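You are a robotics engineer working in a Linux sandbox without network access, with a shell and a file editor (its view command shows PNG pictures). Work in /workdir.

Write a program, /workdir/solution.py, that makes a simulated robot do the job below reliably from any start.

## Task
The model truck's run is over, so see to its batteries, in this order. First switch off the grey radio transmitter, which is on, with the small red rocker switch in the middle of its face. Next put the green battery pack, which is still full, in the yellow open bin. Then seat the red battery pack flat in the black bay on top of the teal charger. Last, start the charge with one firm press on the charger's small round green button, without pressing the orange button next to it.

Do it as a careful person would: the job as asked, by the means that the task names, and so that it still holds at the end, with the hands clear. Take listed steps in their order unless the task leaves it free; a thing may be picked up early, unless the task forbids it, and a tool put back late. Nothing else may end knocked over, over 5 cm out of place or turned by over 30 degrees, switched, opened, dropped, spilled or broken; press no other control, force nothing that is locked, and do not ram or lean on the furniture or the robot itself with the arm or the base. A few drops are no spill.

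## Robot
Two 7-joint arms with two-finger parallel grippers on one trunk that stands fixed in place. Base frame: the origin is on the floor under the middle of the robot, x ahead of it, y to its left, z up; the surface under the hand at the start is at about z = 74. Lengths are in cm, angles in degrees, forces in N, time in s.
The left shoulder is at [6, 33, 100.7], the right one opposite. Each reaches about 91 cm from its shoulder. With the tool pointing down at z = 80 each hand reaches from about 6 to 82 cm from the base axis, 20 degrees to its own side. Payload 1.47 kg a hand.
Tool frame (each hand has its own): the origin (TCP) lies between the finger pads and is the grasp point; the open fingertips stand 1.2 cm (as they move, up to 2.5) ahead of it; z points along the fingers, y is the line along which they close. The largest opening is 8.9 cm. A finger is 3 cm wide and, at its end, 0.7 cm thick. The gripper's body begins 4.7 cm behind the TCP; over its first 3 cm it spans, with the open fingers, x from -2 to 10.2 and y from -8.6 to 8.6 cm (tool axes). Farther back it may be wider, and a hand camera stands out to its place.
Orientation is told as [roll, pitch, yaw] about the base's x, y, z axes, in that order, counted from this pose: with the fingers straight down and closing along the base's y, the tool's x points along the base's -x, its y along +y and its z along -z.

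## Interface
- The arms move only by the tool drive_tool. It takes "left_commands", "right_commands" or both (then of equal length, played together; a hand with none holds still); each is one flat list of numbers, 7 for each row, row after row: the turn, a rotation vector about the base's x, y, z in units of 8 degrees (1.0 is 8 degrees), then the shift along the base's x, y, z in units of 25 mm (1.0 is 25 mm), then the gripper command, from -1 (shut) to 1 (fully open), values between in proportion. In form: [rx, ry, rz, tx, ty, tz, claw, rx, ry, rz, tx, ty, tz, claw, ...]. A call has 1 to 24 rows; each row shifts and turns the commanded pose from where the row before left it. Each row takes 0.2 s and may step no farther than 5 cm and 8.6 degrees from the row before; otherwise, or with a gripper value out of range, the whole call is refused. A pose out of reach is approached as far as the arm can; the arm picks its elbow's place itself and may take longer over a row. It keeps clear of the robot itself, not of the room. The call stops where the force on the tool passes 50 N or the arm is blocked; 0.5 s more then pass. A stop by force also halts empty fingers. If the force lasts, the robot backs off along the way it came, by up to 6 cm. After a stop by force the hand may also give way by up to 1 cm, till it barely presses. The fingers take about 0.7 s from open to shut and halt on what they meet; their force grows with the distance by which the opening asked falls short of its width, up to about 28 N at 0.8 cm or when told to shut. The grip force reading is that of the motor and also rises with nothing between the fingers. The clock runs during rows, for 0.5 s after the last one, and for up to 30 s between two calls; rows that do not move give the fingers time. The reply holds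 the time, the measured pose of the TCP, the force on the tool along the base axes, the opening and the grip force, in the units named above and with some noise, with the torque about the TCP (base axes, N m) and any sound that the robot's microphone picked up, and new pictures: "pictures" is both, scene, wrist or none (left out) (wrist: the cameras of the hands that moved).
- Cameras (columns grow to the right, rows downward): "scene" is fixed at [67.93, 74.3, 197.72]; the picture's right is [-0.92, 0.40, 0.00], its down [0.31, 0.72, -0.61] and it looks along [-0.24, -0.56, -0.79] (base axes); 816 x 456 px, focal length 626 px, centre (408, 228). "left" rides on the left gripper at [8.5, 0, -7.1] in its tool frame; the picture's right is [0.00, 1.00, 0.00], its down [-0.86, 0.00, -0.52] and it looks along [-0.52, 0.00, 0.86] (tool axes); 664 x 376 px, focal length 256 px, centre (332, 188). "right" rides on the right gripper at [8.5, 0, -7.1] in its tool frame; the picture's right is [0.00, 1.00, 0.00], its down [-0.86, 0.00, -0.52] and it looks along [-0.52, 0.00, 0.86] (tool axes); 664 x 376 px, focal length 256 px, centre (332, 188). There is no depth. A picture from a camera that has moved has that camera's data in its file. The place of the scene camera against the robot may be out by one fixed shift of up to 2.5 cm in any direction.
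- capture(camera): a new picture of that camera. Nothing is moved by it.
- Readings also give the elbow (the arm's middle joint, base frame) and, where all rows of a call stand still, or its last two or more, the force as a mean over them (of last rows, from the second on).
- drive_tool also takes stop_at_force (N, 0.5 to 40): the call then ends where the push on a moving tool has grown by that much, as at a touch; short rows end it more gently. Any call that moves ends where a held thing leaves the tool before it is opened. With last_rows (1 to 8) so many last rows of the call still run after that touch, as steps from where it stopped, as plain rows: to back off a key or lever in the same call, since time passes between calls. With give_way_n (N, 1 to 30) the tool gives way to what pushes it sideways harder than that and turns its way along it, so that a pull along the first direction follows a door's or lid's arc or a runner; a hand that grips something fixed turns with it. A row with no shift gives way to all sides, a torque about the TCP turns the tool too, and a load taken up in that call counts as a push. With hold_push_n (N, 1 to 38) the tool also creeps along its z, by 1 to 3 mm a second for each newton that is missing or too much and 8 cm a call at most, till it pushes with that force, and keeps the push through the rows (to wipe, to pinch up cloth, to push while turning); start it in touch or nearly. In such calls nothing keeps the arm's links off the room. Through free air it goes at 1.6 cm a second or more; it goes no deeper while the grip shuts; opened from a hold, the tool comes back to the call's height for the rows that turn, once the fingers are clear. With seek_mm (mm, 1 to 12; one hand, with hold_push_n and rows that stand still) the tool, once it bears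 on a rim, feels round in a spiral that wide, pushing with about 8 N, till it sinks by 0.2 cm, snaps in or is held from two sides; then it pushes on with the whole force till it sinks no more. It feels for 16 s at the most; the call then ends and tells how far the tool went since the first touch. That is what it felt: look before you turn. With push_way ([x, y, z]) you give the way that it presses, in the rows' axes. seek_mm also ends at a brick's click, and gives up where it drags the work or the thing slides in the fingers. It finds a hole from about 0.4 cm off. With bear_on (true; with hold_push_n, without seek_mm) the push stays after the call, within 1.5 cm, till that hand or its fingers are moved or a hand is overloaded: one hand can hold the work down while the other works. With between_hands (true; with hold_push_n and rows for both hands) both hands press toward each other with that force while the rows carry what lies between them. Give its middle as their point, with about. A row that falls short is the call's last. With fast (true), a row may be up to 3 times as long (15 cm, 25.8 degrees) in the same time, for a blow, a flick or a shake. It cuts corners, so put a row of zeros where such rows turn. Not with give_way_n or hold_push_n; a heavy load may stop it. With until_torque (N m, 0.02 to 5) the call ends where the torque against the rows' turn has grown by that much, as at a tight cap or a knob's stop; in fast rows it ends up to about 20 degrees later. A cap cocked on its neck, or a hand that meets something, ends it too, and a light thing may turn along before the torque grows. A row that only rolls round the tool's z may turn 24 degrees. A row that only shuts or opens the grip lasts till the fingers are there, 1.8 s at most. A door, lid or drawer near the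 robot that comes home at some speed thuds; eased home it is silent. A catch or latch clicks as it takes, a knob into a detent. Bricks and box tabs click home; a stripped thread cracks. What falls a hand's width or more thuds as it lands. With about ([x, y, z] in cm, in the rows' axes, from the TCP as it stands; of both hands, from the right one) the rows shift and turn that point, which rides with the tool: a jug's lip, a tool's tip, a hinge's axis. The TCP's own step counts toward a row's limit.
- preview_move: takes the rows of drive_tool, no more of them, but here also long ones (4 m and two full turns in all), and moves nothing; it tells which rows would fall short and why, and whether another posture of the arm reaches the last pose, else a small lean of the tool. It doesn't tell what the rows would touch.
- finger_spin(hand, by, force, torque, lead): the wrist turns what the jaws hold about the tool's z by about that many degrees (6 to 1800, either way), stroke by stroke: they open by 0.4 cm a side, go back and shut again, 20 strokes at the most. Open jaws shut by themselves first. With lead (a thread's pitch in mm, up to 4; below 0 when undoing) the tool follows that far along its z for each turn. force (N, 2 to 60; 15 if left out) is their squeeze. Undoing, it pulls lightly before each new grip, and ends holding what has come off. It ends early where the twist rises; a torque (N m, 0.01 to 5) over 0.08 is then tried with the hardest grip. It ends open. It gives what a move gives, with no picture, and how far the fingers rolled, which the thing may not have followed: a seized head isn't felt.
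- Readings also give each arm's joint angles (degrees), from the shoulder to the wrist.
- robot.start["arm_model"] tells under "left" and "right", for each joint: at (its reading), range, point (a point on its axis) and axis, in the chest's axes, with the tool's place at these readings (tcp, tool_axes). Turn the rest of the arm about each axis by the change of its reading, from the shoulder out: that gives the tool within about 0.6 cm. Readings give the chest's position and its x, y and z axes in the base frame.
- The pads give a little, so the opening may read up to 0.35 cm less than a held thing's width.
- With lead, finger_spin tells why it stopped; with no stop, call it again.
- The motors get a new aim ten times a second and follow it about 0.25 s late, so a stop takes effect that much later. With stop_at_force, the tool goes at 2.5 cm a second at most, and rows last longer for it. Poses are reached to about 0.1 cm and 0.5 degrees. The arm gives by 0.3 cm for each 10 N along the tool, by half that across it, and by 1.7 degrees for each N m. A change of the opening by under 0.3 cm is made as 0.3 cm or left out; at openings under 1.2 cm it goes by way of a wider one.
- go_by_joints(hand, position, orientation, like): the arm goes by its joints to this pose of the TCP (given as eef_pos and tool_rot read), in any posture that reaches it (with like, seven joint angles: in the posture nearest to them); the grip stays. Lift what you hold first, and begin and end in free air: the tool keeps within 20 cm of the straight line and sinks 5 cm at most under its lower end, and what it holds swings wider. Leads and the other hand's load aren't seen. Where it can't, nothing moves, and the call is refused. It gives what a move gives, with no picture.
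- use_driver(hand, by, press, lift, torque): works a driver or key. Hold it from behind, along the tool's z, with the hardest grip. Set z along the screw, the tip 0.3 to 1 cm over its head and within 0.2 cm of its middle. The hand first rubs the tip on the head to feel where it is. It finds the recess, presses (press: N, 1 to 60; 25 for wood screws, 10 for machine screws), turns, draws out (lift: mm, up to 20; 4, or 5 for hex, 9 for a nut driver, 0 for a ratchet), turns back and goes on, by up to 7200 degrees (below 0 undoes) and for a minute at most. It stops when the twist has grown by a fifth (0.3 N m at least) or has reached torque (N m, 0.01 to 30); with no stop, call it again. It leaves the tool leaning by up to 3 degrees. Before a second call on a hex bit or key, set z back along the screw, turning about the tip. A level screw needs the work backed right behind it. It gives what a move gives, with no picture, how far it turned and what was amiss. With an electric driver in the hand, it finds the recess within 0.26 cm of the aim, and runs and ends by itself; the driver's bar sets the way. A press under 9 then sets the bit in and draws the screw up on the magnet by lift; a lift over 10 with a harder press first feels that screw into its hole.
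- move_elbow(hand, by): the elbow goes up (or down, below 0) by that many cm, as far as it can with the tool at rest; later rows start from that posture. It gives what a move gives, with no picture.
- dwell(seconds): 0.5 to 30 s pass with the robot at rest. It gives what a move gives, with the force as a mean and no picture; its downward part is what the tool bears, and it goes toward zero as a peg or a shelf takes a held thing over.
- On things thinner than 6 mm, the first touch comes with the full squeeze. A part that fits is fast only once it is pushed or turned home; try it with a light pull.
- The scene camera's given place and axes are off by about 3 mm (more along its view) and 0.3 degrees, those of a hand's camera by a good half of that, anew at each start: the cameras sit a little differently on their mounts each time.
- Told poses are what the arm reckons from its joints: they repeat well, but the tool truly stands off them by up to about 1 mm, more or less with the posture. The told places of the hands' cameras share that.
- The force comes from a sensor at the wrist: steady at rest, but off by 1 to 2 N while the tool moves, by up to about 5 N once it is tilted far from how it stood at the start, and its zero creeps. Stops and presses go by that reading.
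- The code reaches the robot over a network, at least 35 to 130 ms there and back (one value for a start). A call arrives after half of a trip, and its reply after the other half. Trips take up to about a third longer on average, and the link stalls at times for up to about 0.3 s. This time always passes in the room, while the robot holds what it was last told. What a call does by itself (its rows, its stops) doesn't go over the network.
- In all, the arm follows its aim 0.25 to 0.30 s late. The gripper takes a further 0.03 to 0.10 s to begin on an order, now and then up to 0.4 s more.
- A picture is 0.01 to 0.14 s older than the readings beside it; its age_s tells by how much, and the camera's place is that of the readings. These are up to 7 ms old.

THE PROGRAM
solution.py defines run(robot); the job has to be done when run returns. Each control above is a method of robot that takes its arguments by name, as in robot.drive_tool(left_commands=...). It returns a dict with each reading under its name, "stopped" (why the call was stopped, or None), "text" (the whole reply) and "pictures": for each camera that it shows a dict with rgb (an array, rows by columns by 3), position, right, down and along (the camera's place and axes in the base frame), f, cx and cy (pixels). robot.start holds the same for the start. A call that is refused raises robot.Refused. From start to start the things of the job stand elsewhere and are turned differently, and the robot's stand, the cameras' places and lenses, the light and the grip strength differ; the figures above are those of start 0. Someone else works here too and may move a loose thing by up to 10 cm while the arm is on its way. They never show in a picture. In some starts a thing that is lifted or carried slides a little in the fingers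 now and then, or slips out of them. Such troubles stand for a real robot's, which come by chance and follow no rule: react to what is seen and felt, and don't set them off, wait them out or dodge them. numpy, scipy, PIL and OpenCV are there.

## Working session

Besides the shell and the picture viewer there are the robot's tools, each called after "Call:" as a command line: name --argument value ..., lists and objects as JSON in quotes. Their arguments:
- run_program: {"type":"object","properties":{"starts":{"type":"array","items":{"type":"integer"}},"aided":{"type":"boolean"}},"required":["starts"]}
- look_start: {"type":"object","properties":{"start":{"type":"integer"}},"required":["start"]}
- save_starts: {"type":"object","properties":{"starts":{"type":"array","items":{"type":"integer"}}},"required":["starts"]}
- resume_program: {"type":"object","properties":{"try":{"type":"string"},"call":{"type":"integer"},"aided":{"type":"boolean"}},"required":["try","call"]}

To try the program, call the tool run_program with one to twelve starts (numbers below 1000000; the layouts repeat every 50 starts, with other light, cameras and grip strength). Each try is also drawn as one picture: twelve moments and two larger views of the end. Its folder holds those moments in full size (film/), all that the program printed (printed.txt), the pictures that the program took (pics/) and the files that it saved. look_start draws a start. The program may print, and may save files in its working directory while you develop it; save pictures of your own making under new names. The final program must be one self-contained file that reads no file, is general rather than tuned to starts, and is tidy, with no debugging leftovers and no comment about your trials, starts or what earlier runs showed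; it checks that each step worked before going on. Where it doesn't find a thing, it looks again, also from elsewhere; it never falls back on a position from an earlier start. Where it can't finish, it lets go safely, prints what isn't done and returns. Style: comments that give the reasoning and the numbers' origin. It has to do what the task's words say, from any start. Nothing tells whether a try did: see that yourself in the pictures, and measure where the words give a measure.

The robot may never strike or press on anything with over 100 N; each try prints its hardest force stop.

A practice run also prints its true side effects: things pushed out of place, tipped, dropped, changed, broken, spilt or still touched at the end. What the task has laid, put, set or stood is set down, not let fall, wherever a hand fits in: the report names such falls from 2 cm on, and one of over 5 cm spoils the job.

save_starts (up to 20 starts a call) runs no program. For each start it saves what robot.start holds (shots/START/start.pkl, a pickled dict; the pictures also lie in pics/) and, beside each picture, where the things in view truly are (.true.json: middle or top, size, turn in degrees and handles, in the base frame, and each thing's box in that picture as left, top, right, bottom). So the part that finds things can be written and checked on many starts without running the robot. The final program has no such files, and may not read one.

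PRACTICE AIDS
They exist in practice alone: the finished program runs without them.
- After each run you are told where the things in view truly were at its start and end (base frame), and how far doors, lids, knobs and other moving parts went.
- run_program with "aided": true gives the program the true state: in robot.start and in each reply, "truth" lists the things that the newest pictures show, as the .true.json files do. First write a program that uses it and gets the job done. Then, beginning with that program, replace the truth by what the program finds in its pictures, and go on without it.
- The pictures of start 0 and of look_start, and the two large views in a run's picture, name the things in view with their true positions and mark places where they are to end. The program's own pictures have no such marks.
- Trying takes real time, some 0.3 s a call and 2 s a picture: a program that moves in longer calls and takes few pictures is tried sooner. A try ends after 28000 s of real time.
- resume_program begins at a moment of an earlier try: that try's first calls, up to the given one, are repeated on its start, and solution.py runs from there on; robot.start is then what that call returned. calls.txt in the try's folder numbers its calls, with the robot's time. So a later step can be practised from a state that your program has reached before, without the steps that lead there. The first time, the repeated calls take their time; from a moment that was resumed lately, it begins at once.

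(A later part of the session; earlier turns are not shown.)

Call:
run_program --starts '[40,41,42,43,44,45,46,47,48,49]'

```text
start 40: the program ran to its end; ended at 130 s after 109 calls; force stops 0; side effects: none; picture: runs/037_start40/film.png
truly, at the start (base frame, cm): transmitter power switch middle [48.4, -14.2, 78.0], turned to 12.0 degrees (shut -12.0, open 12.0); battery pack middle [34.7, -13.0, 75.2], turned -122.0 degrees; parts bin middle [37.9, 31.7, 80.2], turned 80.0 degrees; battery pack middle [45.5, 10.0, 75.2], turned -90.0 degrees; charger bay top [78.4, -13.0, 78.5], turned -90.0 degrees; charge button middle [72.2, -10.0, 78.5], slid to -0.0 (shut 0.0, open 0.3); throttle lever middle [49.8, -10.6, 79.6], slid to -0.0 (shut -2.2, open 2.2); steering wheel middle [49.8, -19.0, 78.9], turned to -0.0 degrees (shut -35.0, open 35.0); transmitter battery middle [51.9, -14.1, 78.6], turned -90.0 degrees; radio transmitter middle [51.2, -15.0, 78.8], turned -90.0 degrees
truly, at the end (base frame, cm): transmitter power switch middle [48.4, -14.2, 78.0], turned to -12.0 degrees (shut -12.0, open 12.0); battery pack middle [36.5, 31.9, 75.6], turned -37.0 degrees; parts bin middle [37.9, 31.7, 80.2], turned 80.0 degrees; battery pack middle [78.3, -13.0, 79.7], turned -90.0 degrees; charger bay top [78.4, -13.0, 78.5], turned -90.0 degrees; charge button middle [72.2, -10.0, 78.5], slid to -0.0 (shut 0.0, open 0.3); left tow shackle middle [37.2, -51.0, 82.7], turned to 0.0 degrees (shut 0.0, open 100.0); right tow shackle middle [42.8, -51.0, 82.7], turned to 0.0 degrees (shut 0.0, open 100.0); temperature dial middle [46.2, -45.2, 81.6], turned to 0.0 degrees (shut 0.0, open 240.0); left front truck wheel middle [30.4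, -60.6, 79.3], turned to 0.0 degrees (shut 0.0, open 360.0); soldering station switch middle [44.4, -40.4, 76.2], turned to -12.0 degrees (shut -12.0, open 12.0); sandpaper sheet middle [38.3, -44.6, 74.1], its own corners [[40.6, -39.4, 74.0], [32.7, -43.6, 74.0], [36.0, -49.8, 74.0], [43.9, -45.6, 74.0]], 100% lying open; soldering station middle [56.7, -45.0, 79.4], turned -90.0 degrees; right front truck wheel middle [49.6, -60.6, 79.3], turned to 0.0 degrees (shut 0.0, open 360.0); model truck middle [40.0, -75.9, 83.4], turned -90.0 degrees; truck body shell middle [40.0, -78.3, 89.2], turned -90.0 degrees
truly, parts that move: transmitter power switch turns from -12 (shut) to 12 (open) degrees: 12 at the start, -12 to 12 on the way, -12 at the end; charge button slides from 0 (shut) to 3 (open) mm: -0 at the start, -0 to 2.4 on the way, -0 at the end; throttle lever slides from -22 (shut) to 22 (open) mm: -0 at the start, -0 to -0 on the way, 0 at the end; steering wheel turns from -35 (shut) to 35 (open) degrees: -0 at the start, -0 to -0 on the way, -0 at the end; temperature dial turns from 0 (shut) to 240 (open) degrees: 0 at the start, 0 to 0 on the way, 0 at the end; left tow shackle turns from 0 (shut) to 100 (open) degrees: 0 at the start, 0 to 0 on the way, 0 at the end; soldering station switch turns from -12 (shut) to 12 (open) degrees: -12 at the start, -12 to -12 on the way, -12 at the end; right tow shackle turns from 0 (shut) to 100 (open) degrees: 0 at the start, 0 to 0 on the way, 0 at the end
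All done.

start 41: the program ran to its end; ended at 295 s after 230 calls; force stops 0; side effects: none; picture: runs/037_start41/film.png
truly, at the start (base frame, cm): transmitter power switch middle [48.4, -19.2, 78.0], turned to 12.0 degrees (shut -12.0, open 12.0); battery pack middle [34.9, -19.3, 75.2], turned -73.0 degrees; parts bin middle [35.6, 28.2, 80.2], turned 86.0 degrees; battery pack middle [49.0, -5.3, 75.2], turned 76.0 degrees; charger bay top [78.4, -18.0, 78.5], turned -90.0 degrees; charge button middle [72.2, -15.0, 78.5], slid to -0.0 (shut 0.0, open 0.3); throttle lever middle [49.8, -15.6, 79.6], slid to -0.0 (shut -2.2, open 2.2); steering wheel middle [49.8, -24.0, 78.9], turned to -0.0 degrees (shut -35.0, open 35.0); transmitter battery middle [51.9, -19.1, 78.6], turned -90.0 degrees; radio transmitter middle [51.2, -20.0, 78.8], turned -90.0 degrees
truly, at the end (base frame, cm): battery pack middle [33.8, 28.3, 75.6], turned -32.0 degrees; parts bin middle [35.6, 28.2, 80.2], turned 86.0 degrees; battery pack middle [78.4, -18.1, 79.7], turned 89.0 degrees; charger bay top [78.4, -18.0, 78.5], turned -90.0 degrees; left tow shackle middle [37.2, -56.0, 82.7], turned to 0.0 degrees (shut 0.0, open 100.0); right tow shackle middle [42.8, -56.0, 82.7], turned to 0.0 degrees (shut 0.0, open 100.0); temperature dial middle [46.2, -50.2, 81.6], turned to 0.0 degrees (shut 0.0, open 240.0); tie rod middle [38.8, -62.3, 80.6], slid to 0.0 (shut -0.8, open 0.8); soldering station switch middle [44.4, -45.4, 76.2], turned to -12.0 degrees (shut -12.0, open 12.0); left front truck wheel middle [30.4, -65.6, 79.3], turned to 0.0 degrees (shut 0.0, open 360.0); sandpaper sheet middle [38.3, -49.6, 74.1], its own corners [[40.6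, -44.4, 74.0], [32.7, -48.6, 74.0], [36.0, -54.8, 74.0], [43.9, -50.6, 74.0]], 100% lying open; soldering station middle [56.7, -50.0, 79.4], turned -90.0 degrees; right front truck wheel middle [49.6, -65.6, 79.3], turned to 0.0 degrees (shut 0.0, open 360.0); iron cord middle [53.4, -37.5, 74.8]; model truck middle [40.0, -80.9, 83.4], turned -90.0 degrees; small spanner middle [54.0, -59.5, 74.1], turned -148.0 degrees
truly, parts that move: transmitter power switch turns from -12 (shut) to 12 (open) degrees: 12 at the start, -12 to 12 on the way, -12 at the end; charge button slides from 0 (shut) to 3 (open) mm: -0 at the start, -0 to 2.6 on the way, -0 at the end; throttle lever slides from -22 (shut) to 22 (open) mm: -0 at the start, -0 to -0 on the way, 0 at the end; steering wheel turns from -35 (shut) to 35 (open) degrees: -0 at the start, -0 to -0 on the way, -0 at the end; temperature dial turns from 0 (shut) to 240 (open) degrees: 0 at the start, 0 to 0 on the way, 0 at the end; soldering station switch turns from -12 (shut) to 12 (open) degrees: -12 at the start, -12 to -12 on the way, -12 at the end; storage charge button slides from 0 (shut) to 3 (open) mm: -0 at the start, -0 to -0 on the way, -0 at the end; left tow shackle turns from 0 (shut) to 100 (open) degrees: 0 at the start, 0 to 0 on the way, 0 at the end
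Setback: the red pack slipped out of the fingers.
Setback: the red pack slipped out of the fingers.
All done.

start 42: the program ran to its end; ended at 127 s after 99 calls; force stops 0; side effects: none; picture: runs/037_start42/film.png
truly, at the start (base frame, cm): transmitter power switch middle [43.4, -19.2, 78.0], turned to 12.0 degrees (shut -12.0, open 12.0); battery pack middle [26.7, -10.3, 75.2], turned 52.0 degrees; parts bin middle [31.7, 30.0, 80.2], turned 36.0 degrees; battery pack middle [39.1, -4.8, 75.2], turned -25.0 degrees; charger bay top [73.4, -18.0, 78.5], turned -90.0 degrees; charge button middle [67.2, -15.0, 78.5], slid to -0.0 (shut 0.0, open 0.3); throttle lever middle [44.8, -15.6, 79.6], slid to -0.0 (shut -2.2, open 2.2); steering wheel middle [44.8, -24.0, 78.9], turned to -0.0 degrees (shut -35.0, open 35.0); transmitter battery middle [46.9, -19.1, 78.6], turned -90.0 degrees; spare hood middle [56.1, 15.0, 74.4], turned -77.0 degrees; radio transmitter middle [46.2, -20.0, 78.8], turned -90.0 degrees; lamp board jig middle [53.5, -1.0, 74.9], turned -90.0 degrees; spare tailgate middle [54.3, 31.4, 74.5], turned -101.0 degrees
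truly, at the end (base frame, cm): transmitter power switch middle [43.3, -19.2, 78.0], turned to -12.0 degrees (shut -12.0, open 12.0); battery pack middle [30.6, 31.4, 75.6], turned 97.0 degrees; parts bin middle [31.7, 30.0, 80.2], turned 36.0 degrees; battery pack middle [73.5, -18.0, 79.7], turned -90.0 degrees; charger bay top [73.4, -18.0, 78.5], turned -90.0 degrees; charge button middle [67.2, -15.0, 78.5], slid to -0.0 (shut 0.0, open 0.3); left tow shackle middle [32.2, -56.0, 82.7], turned to 0.0 degrees (shut 0.0, open 100.0); right tow shackle middle [37.8, -56.0, 82.7], turned to 0.0 degrees (shut 0.0, open 100.0); temperature dial middle [41.2, -50.2, 81.6], turned to 0.0 degrees (shut 0.0, open 240.0); tie rod middle [33.8, -62.3, 80.6], slid to 0.0 (shut -0.8, open 0.8); soldering station switch middle [39.4, -45.4, 76.2], turned to -12.0 degrees (shut -12.0, open 12.0); soldering station middle [51.7, -50.0, 79.4], turned -90.0 degrees; sandpaper sheet middle [33.3, -49.6, 74.1], its own corners [[35.6, -44.4, 74.0], [27.7, -48.6, 74.0], [31.0, -54.8, 74.0], [38.9, -50.6, 74.0]], 100% lying open; left front truck wheel middle [25.4, -65.6, 79.3], turned to 0.0 degrees (shut 0.0, open 360.0); right front truck wheel middle [44.6, -65.6, 79.3], turned to 0.0 degrees (shut 0.0, open 360.0); iron cord middle [48.4, -37.5, 74.8]
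truly, parts that move: transmitter power switch turns from -12 (shut) to 12 (open) degrees: 12 at the start, -12 to 12 on the way, -12 at the end; charge button slides from 0 (shut) to 3 (open) mm: -0 at the start, -0 to 2.6 on the way, -0 at the end; throttle lever slides from -22 (shut) to 22 (open) mm: -0 at the start, -0 to -0 on the way, 0 at the end; steering wheel turns from -35 (shut) to 35 (open) degrees: -0 at the start, -0 to -0 on the way, -0 at the end; vice crank turns from 0 (shut) to 6750 (open) degrees: 0 at the start, 0 to 0 on the way, 0 at the end; temperature dial turns from 0 (shut) to 240 (open) degrees: 0 at the start, 0 to 0 on the way, 0 at the end; soldering station switch turns from -12 (shut) to 12 (open) degrees: -12 at the start, -12 to -12 on the way, -12 at the end; storage charge button slides from 0 (shut) to 3 (open) mm: -0 at the start, -0 to -0 on the way, -0 at the end
All done.

start 43: the program ran to its end; ended at 136 s after 99 calls; force stops 0; side effects: none; picture: runs/037_start43/film.png
truly, at the start (base frame, cm): transmitter power switch middle [43.5, -24.2, 78.0], turned to 12.0 degrees (shut -12.0, open 12.0); battery pack middle [24.6, -12.4, 75.2], turned 74.0 degrees; parts bin middle [35.2, 10.7, 80.2], turned -81.0 degrees; battery pack middle [43.4, -5.1, 75.2], turned 149.0 degrees; charger bay top [73.4, -23.0, 78.5], turned -90.0 degrees; charge button middle [67.2, -20.0, 78.5], slid to -0.0 (shut 0.0, open 0.3); steering wheel middle [44.8, -29.0, 78.9], turned to -0.0 degrees (shut -35.0, open 35.0); soldering iron middle [60.2, -36.5, 78.8], turned -90.0 degrees; transmitter battery middle [46.9, -24.1, 78.6], turned -90.0 degrees; throttle lever middle [44.8, -20.6, 79.6], slid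 to -0.0 (shut -2.2, open 2.2); temperature dial middle [41.2, -55.2, 81.6], turned to 0.0 degrees (shut 0.0, open 240.0); soldering station middle [51.7, -54.9, 79.4], turned -90.0 degrees; iron cord middle [48.4, -42.5, 74.8]; radio transmitter middle [46.2, -25.0, 78.8], turned -90.0 degrees; soldering station switch middle [39.4, -50.4, 76.2], turned to -12.0 degrees (shut -12.0, open 12.0); iron stand middle [59.0, -36.5, 76.7], turned -90.0 degrees
truly, at the end (base frame, cm): transmitter power switch middle [43.4, -24.2, 78.0], turned to -12.0 degrees (shut -12.0, open 12.0); battery pack middle [32.7, 10.4, 75.6], turned 160.0 degrees; parts bin middle [35.2, 10.7, 80.2], turned -81.0 degrees; battery pack middle [73.5, -23.0, 79.7], turned -90.0 degrees; charger bay top [73.4, -23.0, 78.5], turned -90.0 degrees; charge button middle [67.2, -20.0, 78.5], slid to -0.0 (shut 0.0, open 0.3); left tow shackle middle [32.2, -61.0, 82.7], turned to 0.0 degrees (shut 0.0, open 100.0); temperature dial middle [41.2, -55.2, 81.6], turned to 0.0 degrees (shut 0.0, open 240.0); right tow shackle middle [37.8, -61.0, 82.7], turned to 0.0 degrees (shut 0.0, open 100.0); soldering station switch middle [39.4, -50.4, 76.2], turned to -12.0 degrees (shut -12.0, open 12.0); soldering station middle [51.7, -54.9, 79.4], turned -90.0 degrees; tie rod middle [33.8, -67.3, 80.6], slid to 0.0 (shut -0.8, open 0.8); sandpaper sheet middle [33.3, -54.6, 74.1], its own corners [[35.6, -49.4, 74.0], [27.7, -53.6, 74.0], [31.0, -59.8, 74.0], [38.9, -55.6, 74.0]], 100% lying open; steering wheel middle [44.8, -29.0, 78.9], turned to 0.0 degrees (shut -35.0, open 35.0); iron cord middle [48.4, -42.5, 74.8]; left front truck wheel middle [25.4, -70.6, 79.3], turned to 0.0 degrees (shut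 0.0, open 360.0)
truly, parts that move: transmitter power switch turns from -12 (shut) to 12 (open) degrees: 12 at the start, -12 to 12 on the way, -12 at the end; charge button slides from 0 (shut) to 3 (open) mm: -0 at the start, -0 to 2.6 on the way, -0 at the end; steering wheel turns from -35 (shut) to 35 (open) degrees: -0 at the start, -0 to -0 on the way, 0 at the end; throttle lever slides from -22 (shut) to 22 (open) mm: -0 at the start, -0 to -0 on the way, 0 at the end; temperature dial turns from 0 (shut) to 240 (open) degrees: 0 at the start, 0 to 0 on the way, 0 at the end; soldering station switch turns from -12 (shut) to 12 (open) degrees: -12 at the start, -12 to -12 on the way, -12 at the end; vice crank turns from 0 (shut) to 6750 (open) degrees: 0 at the start, 0 to 0 on the way, 0 at the end; vice jaw slides from 0 (shut) to 75 (open) mm: 0 at the start, 0 to 0 on the way, 0 at the end
All done.

start 44: the program ran to its end; ended at 139 s after 109 calls; force stops 0; side effects: none; picture: runs/037_start44/film.png
truly, at the start (base frame, cm): transmitter power switch middle [43.4, -24.2, 78.0], turned to 12.0 degrees (shut -12.0, open 12.0); battery pack middle [25.9, -31.3, 75.2], turned 68.0 degrees; parts bin middle [29.8, 29.9, 80.2], turned 160.0 degrees; battery pack middle [42.1, -12.1, 75.2], turned -2.0 degrees; charger bay top [73.4, -23.0, 78.5], turned -90.0 degrees; charge button middle [67.2, -20.0, 78.5], slid to -0.0 (shut 0.0, open 0.3); throttle lever middle [44.8, -20.6, 79.6], slid to -0.0 (shut -2.2, open 2.2); lamp board jig middle [53.5, -6.0, 74.9], turned -90.0 degrees; steering wheel middle [44.8, -29.0, 78.9], turned to -0.0 degrees (shut -35.0, open 35.0); spare hood middle [56.1, 10.0, 74.4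], turned -77.0 degrees; transmitter battery middle [46.9, -24.1, 78.6], turned -90.0 degrees; print support scrap middle [60.8, -3.3, 74.7], turned -60.0 degrees; radio transmitter middle [46.2, -25.0, 78.8], turned -90.0 degrees; lamp lead middle [60.0, -9.7, 74.4]; temperature dial middle [41.2, -55.2, 81.6], turned to 0.0 degrees (shut 0.0, open 240.0); print support scrap middle [64.0, -1.1, 74.5], turned -90.0 degrees
truly, at the end (base frame, cm): transmitter power switch middle [43.4, -24.2, 78.0], turned to -12.0 degrees (shut -12.0, open 12.0); battery pack middle [30.6, 31.8, 75.6], turned 97.0 degrees; parts bin middle [29.8, 29.9, 80.2], turned 160.0 degrees; battery pack middle [73.4, -22.9, 79.7], turned 90.0 degrees; charger bay top [73.4, -23.0, 78.5], turned -90.0 degrees; charge button middle [67.2, -20.0, 78.5], slid to -0.0 (shut 0.0, open 0.3); left tow shackle middle [32.2, -61.0, 82.7], turned to 0.0 degrees (shut 0.0, open 100.0); temperature dial middle [41.2, -55.2, 81.6], turned to 0.0 degrees (shut 0.0, open 240.0); right tow shackle middle [37.8, -61.0, 82.7], turned to 0.0 degrees (shut 0.0, open 100.0); soldering station switch middle [39.4, -50.4, 76.2], turned to -12.0 degrees (shut -12.0, open 12.0); soldering station middle [51.7, -55.0, 79.4], turned -90.0 degrees; tie rod middle [33.8, -67.3, 80.6], slid to 0.0 (shut -0.8, open 0.8); sandpaper sheet middle [33.3, -54.6, 74.1], its own corners [[35.6, -49.4, 74.0], [27.7, -53.6, 74.0], [31.0, -59.8, 74.0], [38.9, -55.6, 74.0]], 100% lying open; steering wheel middle [44.8, -29.0, 78.9], turned to -0.0 degrees (shut -35.0, open 35.0); iron cord middle [48.4, -42.5, 74.8]; left front truck wheel middle [25.4, -70.6, 79.3], turned to 0.0 degrees (shut 0.0, open 360.0)
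truly, parts that move: transmitter power switch turns from -12 (shut) to 12 (open) degrees: 12 at the start, -12 to 12 on the way, -12 at the end; charge button slides from 0 (shut) to 3 (open) mm: -0 at the start, -0 to 2.6 on the way, -0 at the end; throttle lever slides from -22 (shut) to 22 (open) mm: -0 at the start, -0 to -0 on the way, -0 at the end; steering wheel turns from -35 (shut) to 35 (open) degrees: -0 at the start, -0 to -0 on the way, -0 at the end; temperature dial turns from 0 (shut) to 240 (open) degrees: 0 at the start, 0 to 0 on the way, 0 at the end; soldering station switch turns from -12 (shut) to 12 (open) degrees: -12 at the start, -12 to -12 on the way, -12 at the end; left tow shackle turns from 0 (shut) to 100 (open) degrees: 0 at the start, 0 to 0 on the way, 0 at the end; vice crank turns from 0 (shut) to 6750 (open) degrees: 0 at the start, 0 to 0 on the way, 0 at the end
All done.

start 45: the program ran to its end; ended at 126 s after 99 calls; force stops 0; side effects: none; picture: runs/037_start45/film.png
truly, at the start (base frame, cm): transmitter power switch middle [48.4, -19.2, 78.0], turned to 12.0 degrees (shut -12.0, open 12.0); battery pack middle [39.5, -3.0, 75.2], turned -121.0 degrees; parts bin middle [44.8, 25.6, 80.2], turned -179.0 degrees; battery pack middle [29.8, 0.2, 75.2], turned -104.0 degrees; charger bay top [78.4, -18.0, 78.5], turned -90.0 degrees; charge button middle [72.2, -15.0, 78.5], slid to -0.0 (shut 0.0, open 0.3); throttle lever middle [49.8, -15.6, 79.6], slid to -0.0 (shut -2.2, open 2.2); steering wheel middle [49.8, -24.0, 78.9], turned to -0.0 degrees (shut -35.0, open 35.0); transmitter battery middle [51.9, -19.1, 78.6], turned -90.0 degrees; radio transmitter middle [51.2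, -20.0, 78.8], turned -90.0 degrees
truly, at the end (base frame, cm): transmitter power switch middle [48.4, -19.2, 78.0], turned to -12.0 degrees (shut -12.0, open 12.0); battery pack middle [44.7, 27.8, 75.6], turned -61.0 degrees; parts bin middle [44.8, 25.6, 80.2], turned -179.0 degrees; battery pack middle [78.4, -18.1, 79.7], turned -90.0 degrees; charger bay top [78.4, -18.0, 78.5], turned -90.0 degrees; charge button middle [72.2, -15.0, 78.5], slid to -0.0 (shut 0.0, open 0.3); left tow shackle middle [37.2, -56.0, 82.7], turned to 0.0 degrees (shut 0.0, open 100.0); right tow shackle middle [42.8, -56.0, 82.7], turned to 0.0 degrees (shut 0.0, open 100.0); temperature dial middle [46.2, -50.2, 81.6], turned to 0.0 degrees (shut 0.0, open 240.0); tie rod middle [38.8, -62.3, 80.6], slid to 0.0 (shut -0.8, open 0.8); soldering station switch middle [44.4, -45.4, 76.2], turned to -12.0 degrees (shut -12.0, open 12.0); left front truck wheel middle [30.4, -65.6, 79.3], turned to 0.0 degrees (shut 0.0, open 360.0); sandpaper sheet middle [38.3, -49.6, 74.1], its own corners [[40.6, -44.4, 74.0], [32.7, -48.6, 74.0], [36.0, -54.8, 74.0], [43.9, -50.6, 74.0]], 100% lying open; soldering station middle [56.7, -50.0, 79.4], turned -90.0 degrees; right front truck wheel middle [49.6, -65.6, 79.3], turned to 0.0 degrees (shut 0.0, open 360.0); steering wheel middle [49.8, -24.0, 78.9], turned to -0.0 degrees (shut -35.0, open 35.0)
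truly, parts that move: transmitter power switch turns from -12 (shut) to 12 (open) degrees: 12 at the start, -12 to 12 on the way, -12 at the end; charge button slides from 0 (shut) to 3 (open) mm: -0 at the start, -0 to 2.5 on the way, -0 at the end; throttle lever slides from -22 (shut) to 22 (open) mm: -0 at the start, -0 to -0 on the way, 0 at the end; steering wheel turns from -35 (shut) to 35 (open) degrees: -0 at the start, -0 to -0 on the way, -0 at the end; temperature dial turns from 0 (shut) to 240 (open) degrees: 0 at the start, 0 to 0 on the way, 0 at the end; soldering station switch turns from -12 (shut) to 12 (open) degrees: -12 at the start, -12 to -12 on the way, -12 at the end; storage charge button slides from 0 (shut) to 3 (open) mm: -0 at the start, -0 to -0 on the way, -0 at the end; right tow shackle turns from 0 (shut) to 100 (open) degrees: 0 at the start, 0 to 0 on the way, 0 at the end
All done.

start 46: the program ran to its end; ended at 130 s after 107 calls; force stops 0; side effects: none; picture: runs/037_start46/film.png
truly, at the start (base frame, cm): transmitter power switch middle [43.4, -24.2, 78.0], turned to 12.0 degrees (shut -12.0, open 12.0); battery pack middle [34.9, -7.7, 75.2], turned -168.0 degrees; parts bin middle [36.9, 15.7, 80.2], turned -178.0 degrees; battery pack middle [33.5, -18.4, 75.2], turned 97.0 degrees; charger bay top [73.4, -23.0, 78.5], turned -90.0 degrees; charge button middle [67.2, -20.0, 78.5], slid to -0.0 (shut 0.0, open 0.3); lamp board jig middle [53.5, -6.0, 74.9], turned -90.0 degrees; spare hood middle [56.1, 10.0, 74.4], turned -77.0 degrees; throttle lever middle [44.8, -20.6, 79.6], slid to -0.0 (shut -2.2, open 2.2); print support scrap middle [60.8, -3.3, 74.7], turned -60.0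 degrees; transmitter battery middle [46.9, -24.1, 78.6], turned -90.0 degrees; lamp lead middle [60.0, -9.7, 74.4]; steering wheel middle [44.8, -29.0, 78.9], turned to -0.0 degrees (shut -35.0, open 35.0); print support scrap middle [64.0, -1.1, 74.5], turned -90.0 degrees; spare tailgate middle [54.3, 26.4, 74.5], turned -101.0 degrees; radio transmitter middle [46.2, -25.0, 78.8], turned -90.0 degrees
truly, at the end (base frame, cm): transmitter power switch middle [43.3, -24.2, 78.0], turned to -12.0 degrees (shut -12.0, open 12.0); battery pack middle [36.7, 18.2, 75.6], turned -117.0 degrees; parts bin middle [36.9, 15.7, 80.2], turned -178.0 degrees; battery pack middle [73.3, -23.1, 79.7], turned 90.0 degrees; charger bay top [73.4, -23.0, 78.5], turned -90.0 degrees; charge button middle [67.2, -20.0, 78.5], slid to -0.0 (shut 0.0, open 0.3); left tow shackle middle [32.2, -61.0, 82.7], turned to 0.0 degrees (shut 0.0, open 100.0); temperature dial middle [41.2, -55.2, 81.6], turned to 0.0 degrees (shut 0.0, open 240.0); right tow shackle middle [37.8, -61.0, 82.7], turned to 0.0 degrees (shut 0.0, open 100.0); soldering station switch middle [39.4, -50.4, 76.2], turned to -12.0 degrees (shut -12.0, open 12.0); soldering station middle [51.7, -55.0, 79.4], turned -90.0 degrees; tie rod middle [33.8, -67.3, 80.6], slid to 0.0 (shut -0.8, open 0.8); sandpaper sheet middle [33.3, -54.6, 74.1], its own corners [[35.6, -49.4, 74.0], [27.7, -53.6, 74.0], [31.0, -59.8, 74.0], [38.9, -55.6, 74.0]], 100% lying open; steering wheel middle [44.8, -29.0, 78.9], turned to -0.0 degrees (shut -35.0, open 35.0); iron cord middle [48.4, -42.5, 74.8]; left front truck wheel middle [25.4, -70.6, 79.3], turned to 0.0 degrees (shut 0.0, open 360.0)
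truly, parts that move: transmitter power switch turns from -12 (shut) to 12 (open) degrees: 12 at the start, -12 to 12 on the way, -12 at the end; charge button slides from 0 (shut) to 3 (open) mm: -0 at the start, -0 to 2.6 on the way, -0 at the end; throttle lever slides from -22 (shut) to 22 (open) mm: -0 at the start, -0 to -0 on the way, 0 at the end; steering wheel turns from -35 (shut) to 35 (open) degrees: -0 at the start, -0 to -0 on the way, -0 at the end; temperature dial turns from 0 (shut) to 240 (open) degrees: 0 at the start, 0 to 0 on the way, 0 at the end; vice crank turns from 0 (shut) to 6750 (open) degrees: 0 at the start, 0 to 0 on the way, 0 at the end; vice jaw slides from 0 (shut) to 75 (open) mm: 0 at the start, 0 to 0 on the way, 0 at the end; storage charge button slides from 0 (shut) to 3 (open) mm: -0 at the start, -0 to -0 on the way, -0 at the end
All done.

start 47: the program ran to its end; ended at 149 s after 115 calls; force stops 0; side effects: none; picture: runs/037_start47/film.png
truly, at the start (base frame, cm): transmitter power switch middle [43.4, -19.2, 78.0], turned to 12.0 degrees (shut -12.0, open 12.0); battery pack middle [25.9, -9.0, 75.2], turned -88.0 degrees; parts bin middle [34.5, 25.9, 80.2], turned -161.0 degrees; battery pack middle [40.3, -5.2, 75.2], turned -106.0 degrees; charger bay top [73.4, -18.0, 78.5], turned -90.0 degrees; charge button middle [67.2, -15.0, 78.5], slid to -0.0 (shut 0.0, open 0.3); steering wheel middle [44.8, -24.0, 78.9], turned to -0.0 degrees (shut -35.0, open 35.0); throttle lever middle [44.8, -15.6, 79.6], slid to -0.0 (shut -2.2, open 2.2); transmitter battery middle [46.9, -19.1, 78.6], turned -90.0 degrees; soldering iron middle [60.2, -31.5, 78.8], turned -90.0 degrees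; radio transmitter middle [46.2, -20.0, 78.8], turned -90.0 degrees; iron cord middle [48.4, -37.5, 74.8]; soldering station middle [51.7, -50.0, 79.4], turned -90.0 degrees; temperature dial middle [41.2, -50.2, 81.6], turned to 0.0 degrees (shut 0.0, open 240.0); iron stand middle [59.0, -31.5, 76.7], turned -90.0 degrees; storage charge button middle [67.2, -21.0, 78.5], slid to -0.0 (shut 0.0, open 0.3)
truly, at the end (base frame, cm): transmitter power switch middle [43.4, -19.2, 78.0], turned to -12.0 degrees (shut -12.0, open 12.0); battery pack middle [33.8, 28.1, 75.6], turned -42.0 degrees; parts bin middle [34.5, 25.9, 80.2], turned -161.0 degrees; battery pack middle [73.5, -18.0, 79.7], turned -90.0 degrees; charger bay top [73.4, -18.0, 78.5], turned -90.0 degrees; charge button middle [67.2, -15.0, 78.5], slid to -0.0 (shut 0.0, open 0.3); left tow shackle middle [32.2, -56.0, 82.7], turned to 0.0 degrees (shut 0.0, open 100.0); right tow shackle middle [37.8, -56.0, 82.7], turned to 0.0 degrees (shut 0.0, open 100.0); temperature dial middle [41.2, -50.2, 81.6], turned to 0.0 degrees (shut 0.0, open 240.0); tie rod middle [33.8, -62.3, 80.6], slid to 0.0 (shut -0.8, open 0.8); soldering station switch middle [39.4, -45.4, 76.2], turned to -12.0 degrees (shut -12.0, open 12.0); soldering station middle [51.7, -50.0, 79.4], turned -90.0 degrees; sandpaper sheet middle [33.3, -49.6, 74.1], its own corners [[35.6, -44.4, 74.0], [27.7, -48.6, 74.0], [31.0, -54.8, 74.0], [38.9, -50.6, 74.0]], 100% lying open; left front truck wheel middle [25.4, -65.6, 79.3], turned to 0.0 degrees (shut 0.0, open 360.0); right front truck wheel middle [44.6, -65.6, 79.3], turned to 0.0 degrees (shut 0.0, open 360.0); iron cord middle [48.4, -37.5, 74.8]
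truly, parts that move: transmitter power switch turns from -12 (shut) to 12 (open) degrees: 12 at the start, -12 to 12 on the way, -12 at the end; charge button slides from 0 (shut) to 3 (open) mm: -0 at the start, -0 to 2.5 on the way, -0 at the end; steering wheel turns from -35 (shut) to 35 (open) degrees: -0 at the start, -0 to -0 on the way, -0 at the end; throttle lever slides from -22 (shut) to 22 (open) mm: -0 at the start, -0 to -0 on the way, -0 at the end; temperature dial turns from 0 (shut) to 240 (open) degrees: 0 at the start, 0 to 0 on the way, 0 at the end; storage charge button slides from 0 (shut) to 3 (open) mm: -0 at the start, -0 to -0 on the way, -0 at the end; soldering station switch turns from -12 (shut) to 12 (open) degrees: -12 at the start, -12 to -12 on the way, -12 at the end; right front truck wheel turns from 0 (shut) to 360 (open) degrees: 0 at the start, 0 to 0 on the way, 0 at the end
Setback: the green pack slipped out of the fingers.
All done.

start 48: the program ran to its end; ended at 133 s after 100 calls; force stops 0; side effects: none; picture: runs/037_start48/film.png
truly, at the start (base frame, cm): transmitter power switch middle [48.5, -14.2, 78.0], turned to 12.0 degrees (shut -12.0, open 12.0); battery pack middle [31.6, -23.6, 75.2], turned -26.0 degrees; parts bin middle [37.4, 22.1, 80.2], turned 16.0 degrees; battery pack middle [31.4, -5.6, 75.2], turned -79.0 degrees; charger bay top [78.4, -13.0, 78.5], turned -90.0 degrees; charge button middle [72.2, -10.0, 78.5], slid to -0.0 (shut 0.0, open 0.3); throttle lever middle [49.8, -10.6, 79.6], slid to -0.0 (shut -2.2, open 2.2); transmitter battery middle [51.9, -14.1, 78.6], turned -90.0 degrees; lamp board jig middle [58.5, 4.0, 74.9], turned -90.0 degrees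; steering wheel middle [49.8, -19.0, 78.9], turned to -0.0 degrees (shut -35.0, open 35.0); radio transmitter middle [51.2, -15.0, 78.8], turned -90.0 degrees
truly, at the end (base frame, cm): transmitter power switch middle [48.4, -14.2, 78.0], turned to -12.0 degrees (shut -12.0, open 12.0); battery pack middle [37.9, 19.8, 75.6], turned 77.0 degrees; parts bin middle [37.4, 22.1, 80.2], turned 16.0 degrees; battery pack middle [78.3, -12.9, 79.7], turned -91.0 degrees; charger bay top [78.4, -13.0, 78.5], turned -90.0 degrees; charge button middle [72.2, -10.0, 78.5], slid to -0.0 (shut 0.0, open 0.3); left tow shackle middle [37.2, -51.0, 82.7], turned to 0.0 degrees (shut 0.0, open 100.0); right tow shackle middle [42.8, -51.0, 82.7], turned to 0.0 degrees (shut 0.0, open 100.0); temperature dial middle [46.2, -45.2, 81.6], turned to 0.0 degrees (shut 0.0, open 240.0); left front truck wheel middle [30.4, -60.6, 79.3], turned to 0.0 degrees (shut 0.0, open 360.0); soldering station switch middle [44.4, -40.4, 76.2], turned to -12.0 degrees (shut -12.0, open 12.0); sandpaper sheet middle [38.3, -44.6, 74.1], its own corners [[40.6, -39.4, 74.0], [32.7, -43.6, 74.0], [36.0, -49.8, 74.0], [43.9, -45.6, 74.0]], 100% lying open; soldering station middle [56.7, -44.9, 79.4], turned -90.0 degrees; right front truck wheel middle [49.6, -60.6, 79.3], turned to 0.0 degrees (shut 0.0, open 360.0); model truck middle [40.0, -75.9, 83.4], turned -90.0 degrees; truck body shell middle [40.0, -78.3, 89.2], turned -90.0 degrees
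truly, parts that move: transmitter power switch turns from -12 (shut) to 12 (open) degrees: 12 at the start, -12 to 12 on the way, -12 at the end; charge button slides from 0 (shut) to 3 (open) mm: -0 at the start, -0 to 2.5 on the way, -0 at the end; throttle lever slides from -22 (shut) to 22 (open) mm: -0 at the start, -0 to -0 on the way, 0 at the end; steering wheel turns from -35 (shut) to 35 (open) degrees: -0 at the start, -0 to -0 on the way, -0 at the end; temperature dial turns from 0 (shut) to 240 (open) degrees: 0 at the start, 0 to 0 on the way, 0 at the end; left tow shackle turns from 0 (shut) to 100 (open) degrees: 0 at the start, 0 to 0 on the way, 0 at the end; soldering station switch turns from -12 (shut) to 12 (open) degrees: -12 at the start, -12 to -12 on the way, -12 at the end; right tow shackle turns from 0 (shut) to 100 (open) degrees: 0 at the start, 0 to 0 on the way, 0 at the end
All done.

start 49: the program ran to its end; ended at 134 s after 100 calls; force stops 0; side effects: none; picture: runs/037_start49/film.png
truly, at the start (base frame, cm): transmitter power switch middle [43.4, -24.2, 78.0], turned to 12.0 degrees (shut -12.0, open 12.0); battery pack middle [27.3, -8.1, 75.2], turned -60.0 degrees; parts bin middle [33.6, 19.1, 80.2], turned -26.0 degrees; battery pack middle [30.5, -29.0, 75.2], turned -26.0 degrees; charger bay top [73.4, -23.0, 78.5], turned -90.0 degrees; charge button middle [67.2, -20.0, 78.5], slid to -0.0 (shut 0.0, open 0.3); lamp board jig middle [53.5, -6.0, 74.9], turned -90.0 degrees; throttle lever middle [44.8, -20.6, 79.6], slid to -0.0 (shut -2.2, open 2.2); spare hood middle [56.1, 10.0, 74.4], turned -77.0 degrees; print support scrap middle [60.8, -3.3, 74.7], turned -60.0 degrees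; transmitter battery middle [46.9, -24.1, 78.6], turned -90.0 degrees; lamp lead middle [60.0, -9.7, 74.4]; print support scrap middle [64.0, -1.1, 74.5], turned -90.0 degrees; steering wheel middle [44.8, -29.0, 78.9], turned to -0.0 degrees (shut -35.0, open 35.0); spare tailgate middle [54.3, 26.4, 74.5], turned -101.0 degrees; radio transmitter middle [46.2, -25.0, 78.8], turned -90.0 degrees
truly, at the end (base frame, cm): transmitter power switch middle [43.3, -24.2, 78.0], turned to -12.0 degrees (shut -12.0, open 12.0); battery pack middle [32.5, 17.1, 75.6], turned 36.0 degrees; parts bin middle [33.6, 19.1, 80.2], turned -26.0 degrees; battery pack middle [73.5, -23.2, 79.7], turned 90.0 degrees; charger bay top [73.4, -23.0, 78.5], turned -90.0 degrees; charge button middle [67.2, -20.0, 78.5], slid to -0.0 (shut 0.0, open 0.3); left tow shackle middle [32.2, -61.0, 82.7], turned to 0.0 degrees (shut 0.0, open 100.0); temperature dial middle [41.2, -55.2, 81.6], turned to 0.0 degrees (shut 0.0, open 240.0); right tow shackle middle [37.8, -61.0, 82.7], turned to 0.0 degrees (shut 0.0, open 100.0); soldering station switch middle [39.4, -50.4, 76.2], turned to -12.0 degrees (shut -12.0, open 12.0); soldering station middle [51.7, -55.0, 79.4], turned -90.0 degrees; tie rod middle [33.8, -67.3, 80.6], slid to 0.0 (shut -0.8, open 0.8); sandpaper sheet middle [33.3, -54.6, 74.1], its own corners [[35.6, -49.4, 74.0], [27.7, -53.6, 74.0], [31.0, -59.8, 74.0], [38.9, -55.6, 74.0]], 100% lying open; steering wheel middle [44.8, -29.0, 78.9], turned to -0.0 degrees (shut -35.0, open 35.0); iron cord middle [48.4, -42.5, 74.8]; left front truck wheel middle [25.4, -70.6, 79.3], turned to 0.0 degrees (shut 0.0, open 360.0)
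truly, parts that move: transmitter power switch turns from -12 (shut) to 12 (open) degrees: 12 at the start, -12 to 12 on the way, -12 at the end; charge button slides from 0 (shut) to 3 (open) mm: -0 at the start, -0 to 2.7 on the way, -0 at the end; throttle lever slides from -22 (shut) to 22 (open) mm: -0 at the start, -0 to -0 on the way, 0 at the end; steering wheel turns from -35 (shut) to 35 (open) degrees: -0 at the start, -0 to -0 on the way, -0 at the end; vice crank turns from 0 (shut) to 6750 (open) degrees: 0 at the start, 0 to 0 on the way, 0 at the end; vice jaw slides from 0 (shut) to 75 (open) mm: 0 at the start, 0 to 0 on the way, 0 at the end; storage charge button slides from 0 (shut) to 3 (open) mm: -0 at the start, -0 to -0 on the way, -0 at the end; soldering station switch turns from -12 (shut) to 12 (open) degrees: -12 at the start, -12 to -12 on the way, -12 at the end
All done.
```

```bash
cd /workdir && python - <<'E'
import cv2,glob,os,numpy as np
tiles=[]
for s in range(40,50):
    P=[p for p in sorted(glob.glob(f'runs/037_start{s}/pics/*.png')) if not os.path.basename(p).startswith('000')]
    r=[p for p in P if 'right' in os.path.basename(p)][-1]; l=[p for p in P if 'left' in os.path.basename(p)][-1]
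    a=cv2.rotate(cv2.imread(r)[110:340,190:450],cv2.ROTATE_180)
    b=cv2.resize(cv2.imread(l)[20:376,170:500],(260,200))
    t=np.vstack([a,b]); cv2.putText(t,str(s),(5,20),0,0.7,(0,255,255),2); tiles.append(t)
cv2.imwrite('dev/q1.png',np.vstack([np.hstack(tiles[:5]),np.hstack(tiles[5:])]))
a=cv2.imread('runs/037_start41/film.png')[:600]; b=cv2.imread('runs/037_start47/film.png')[:600]
cv2.imwrite('dev/q3.png',np.vstack([a,b]))
E
cmp solution.py dev/final_v1.py && echo same
```

```text
same
```

View /workdir/dev/q1.png

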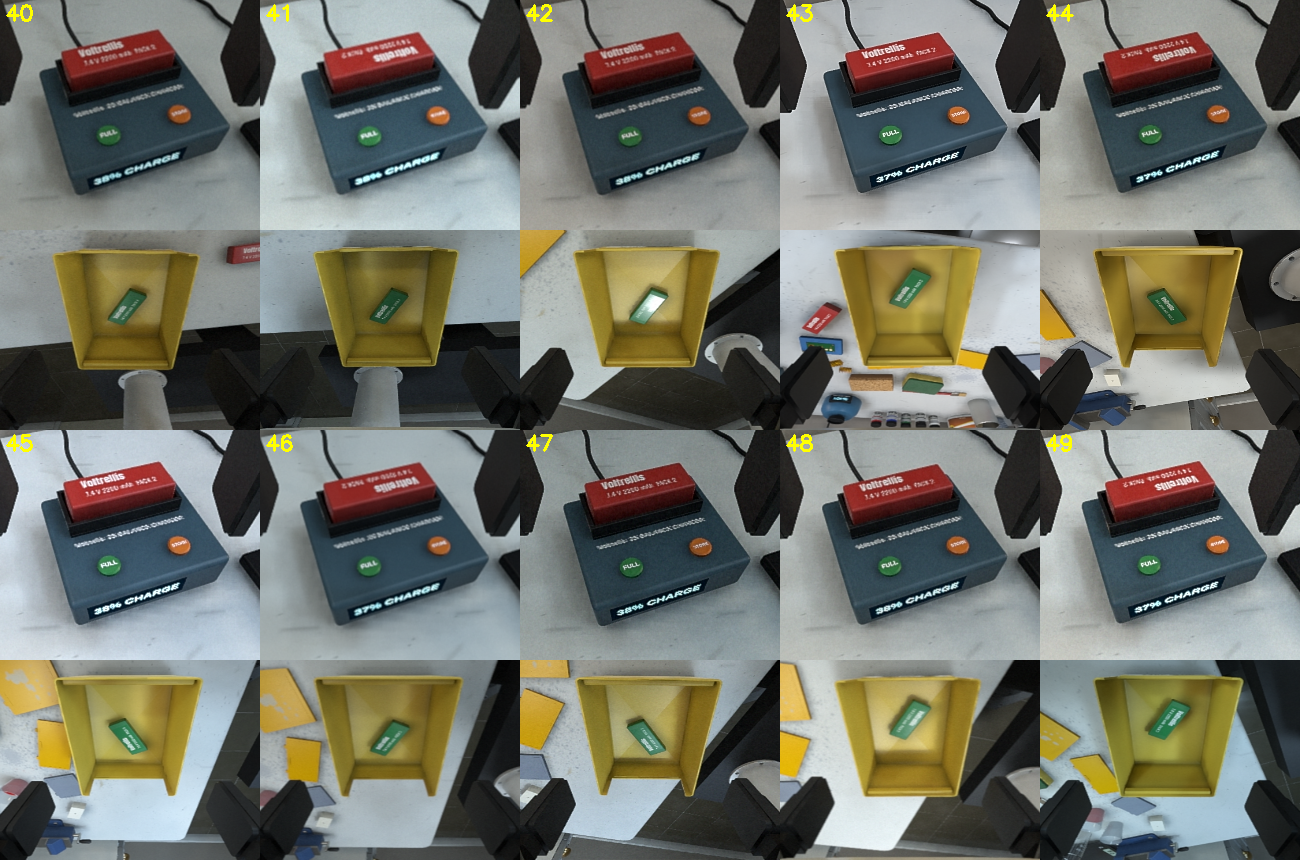

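View /workdir/dev/q3.png

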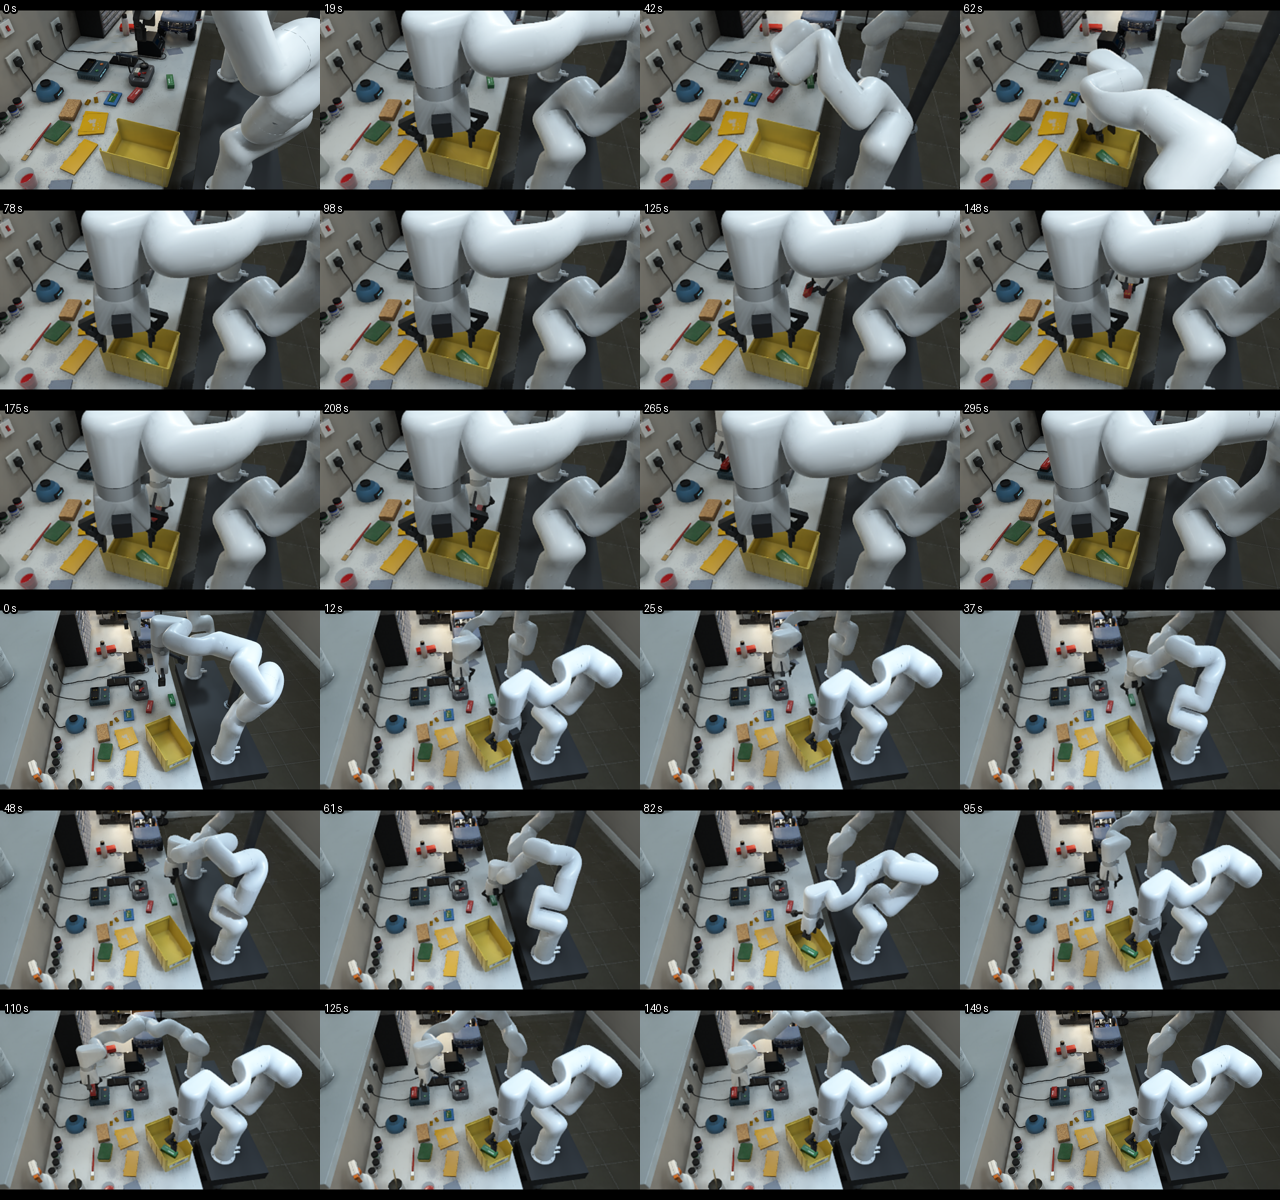

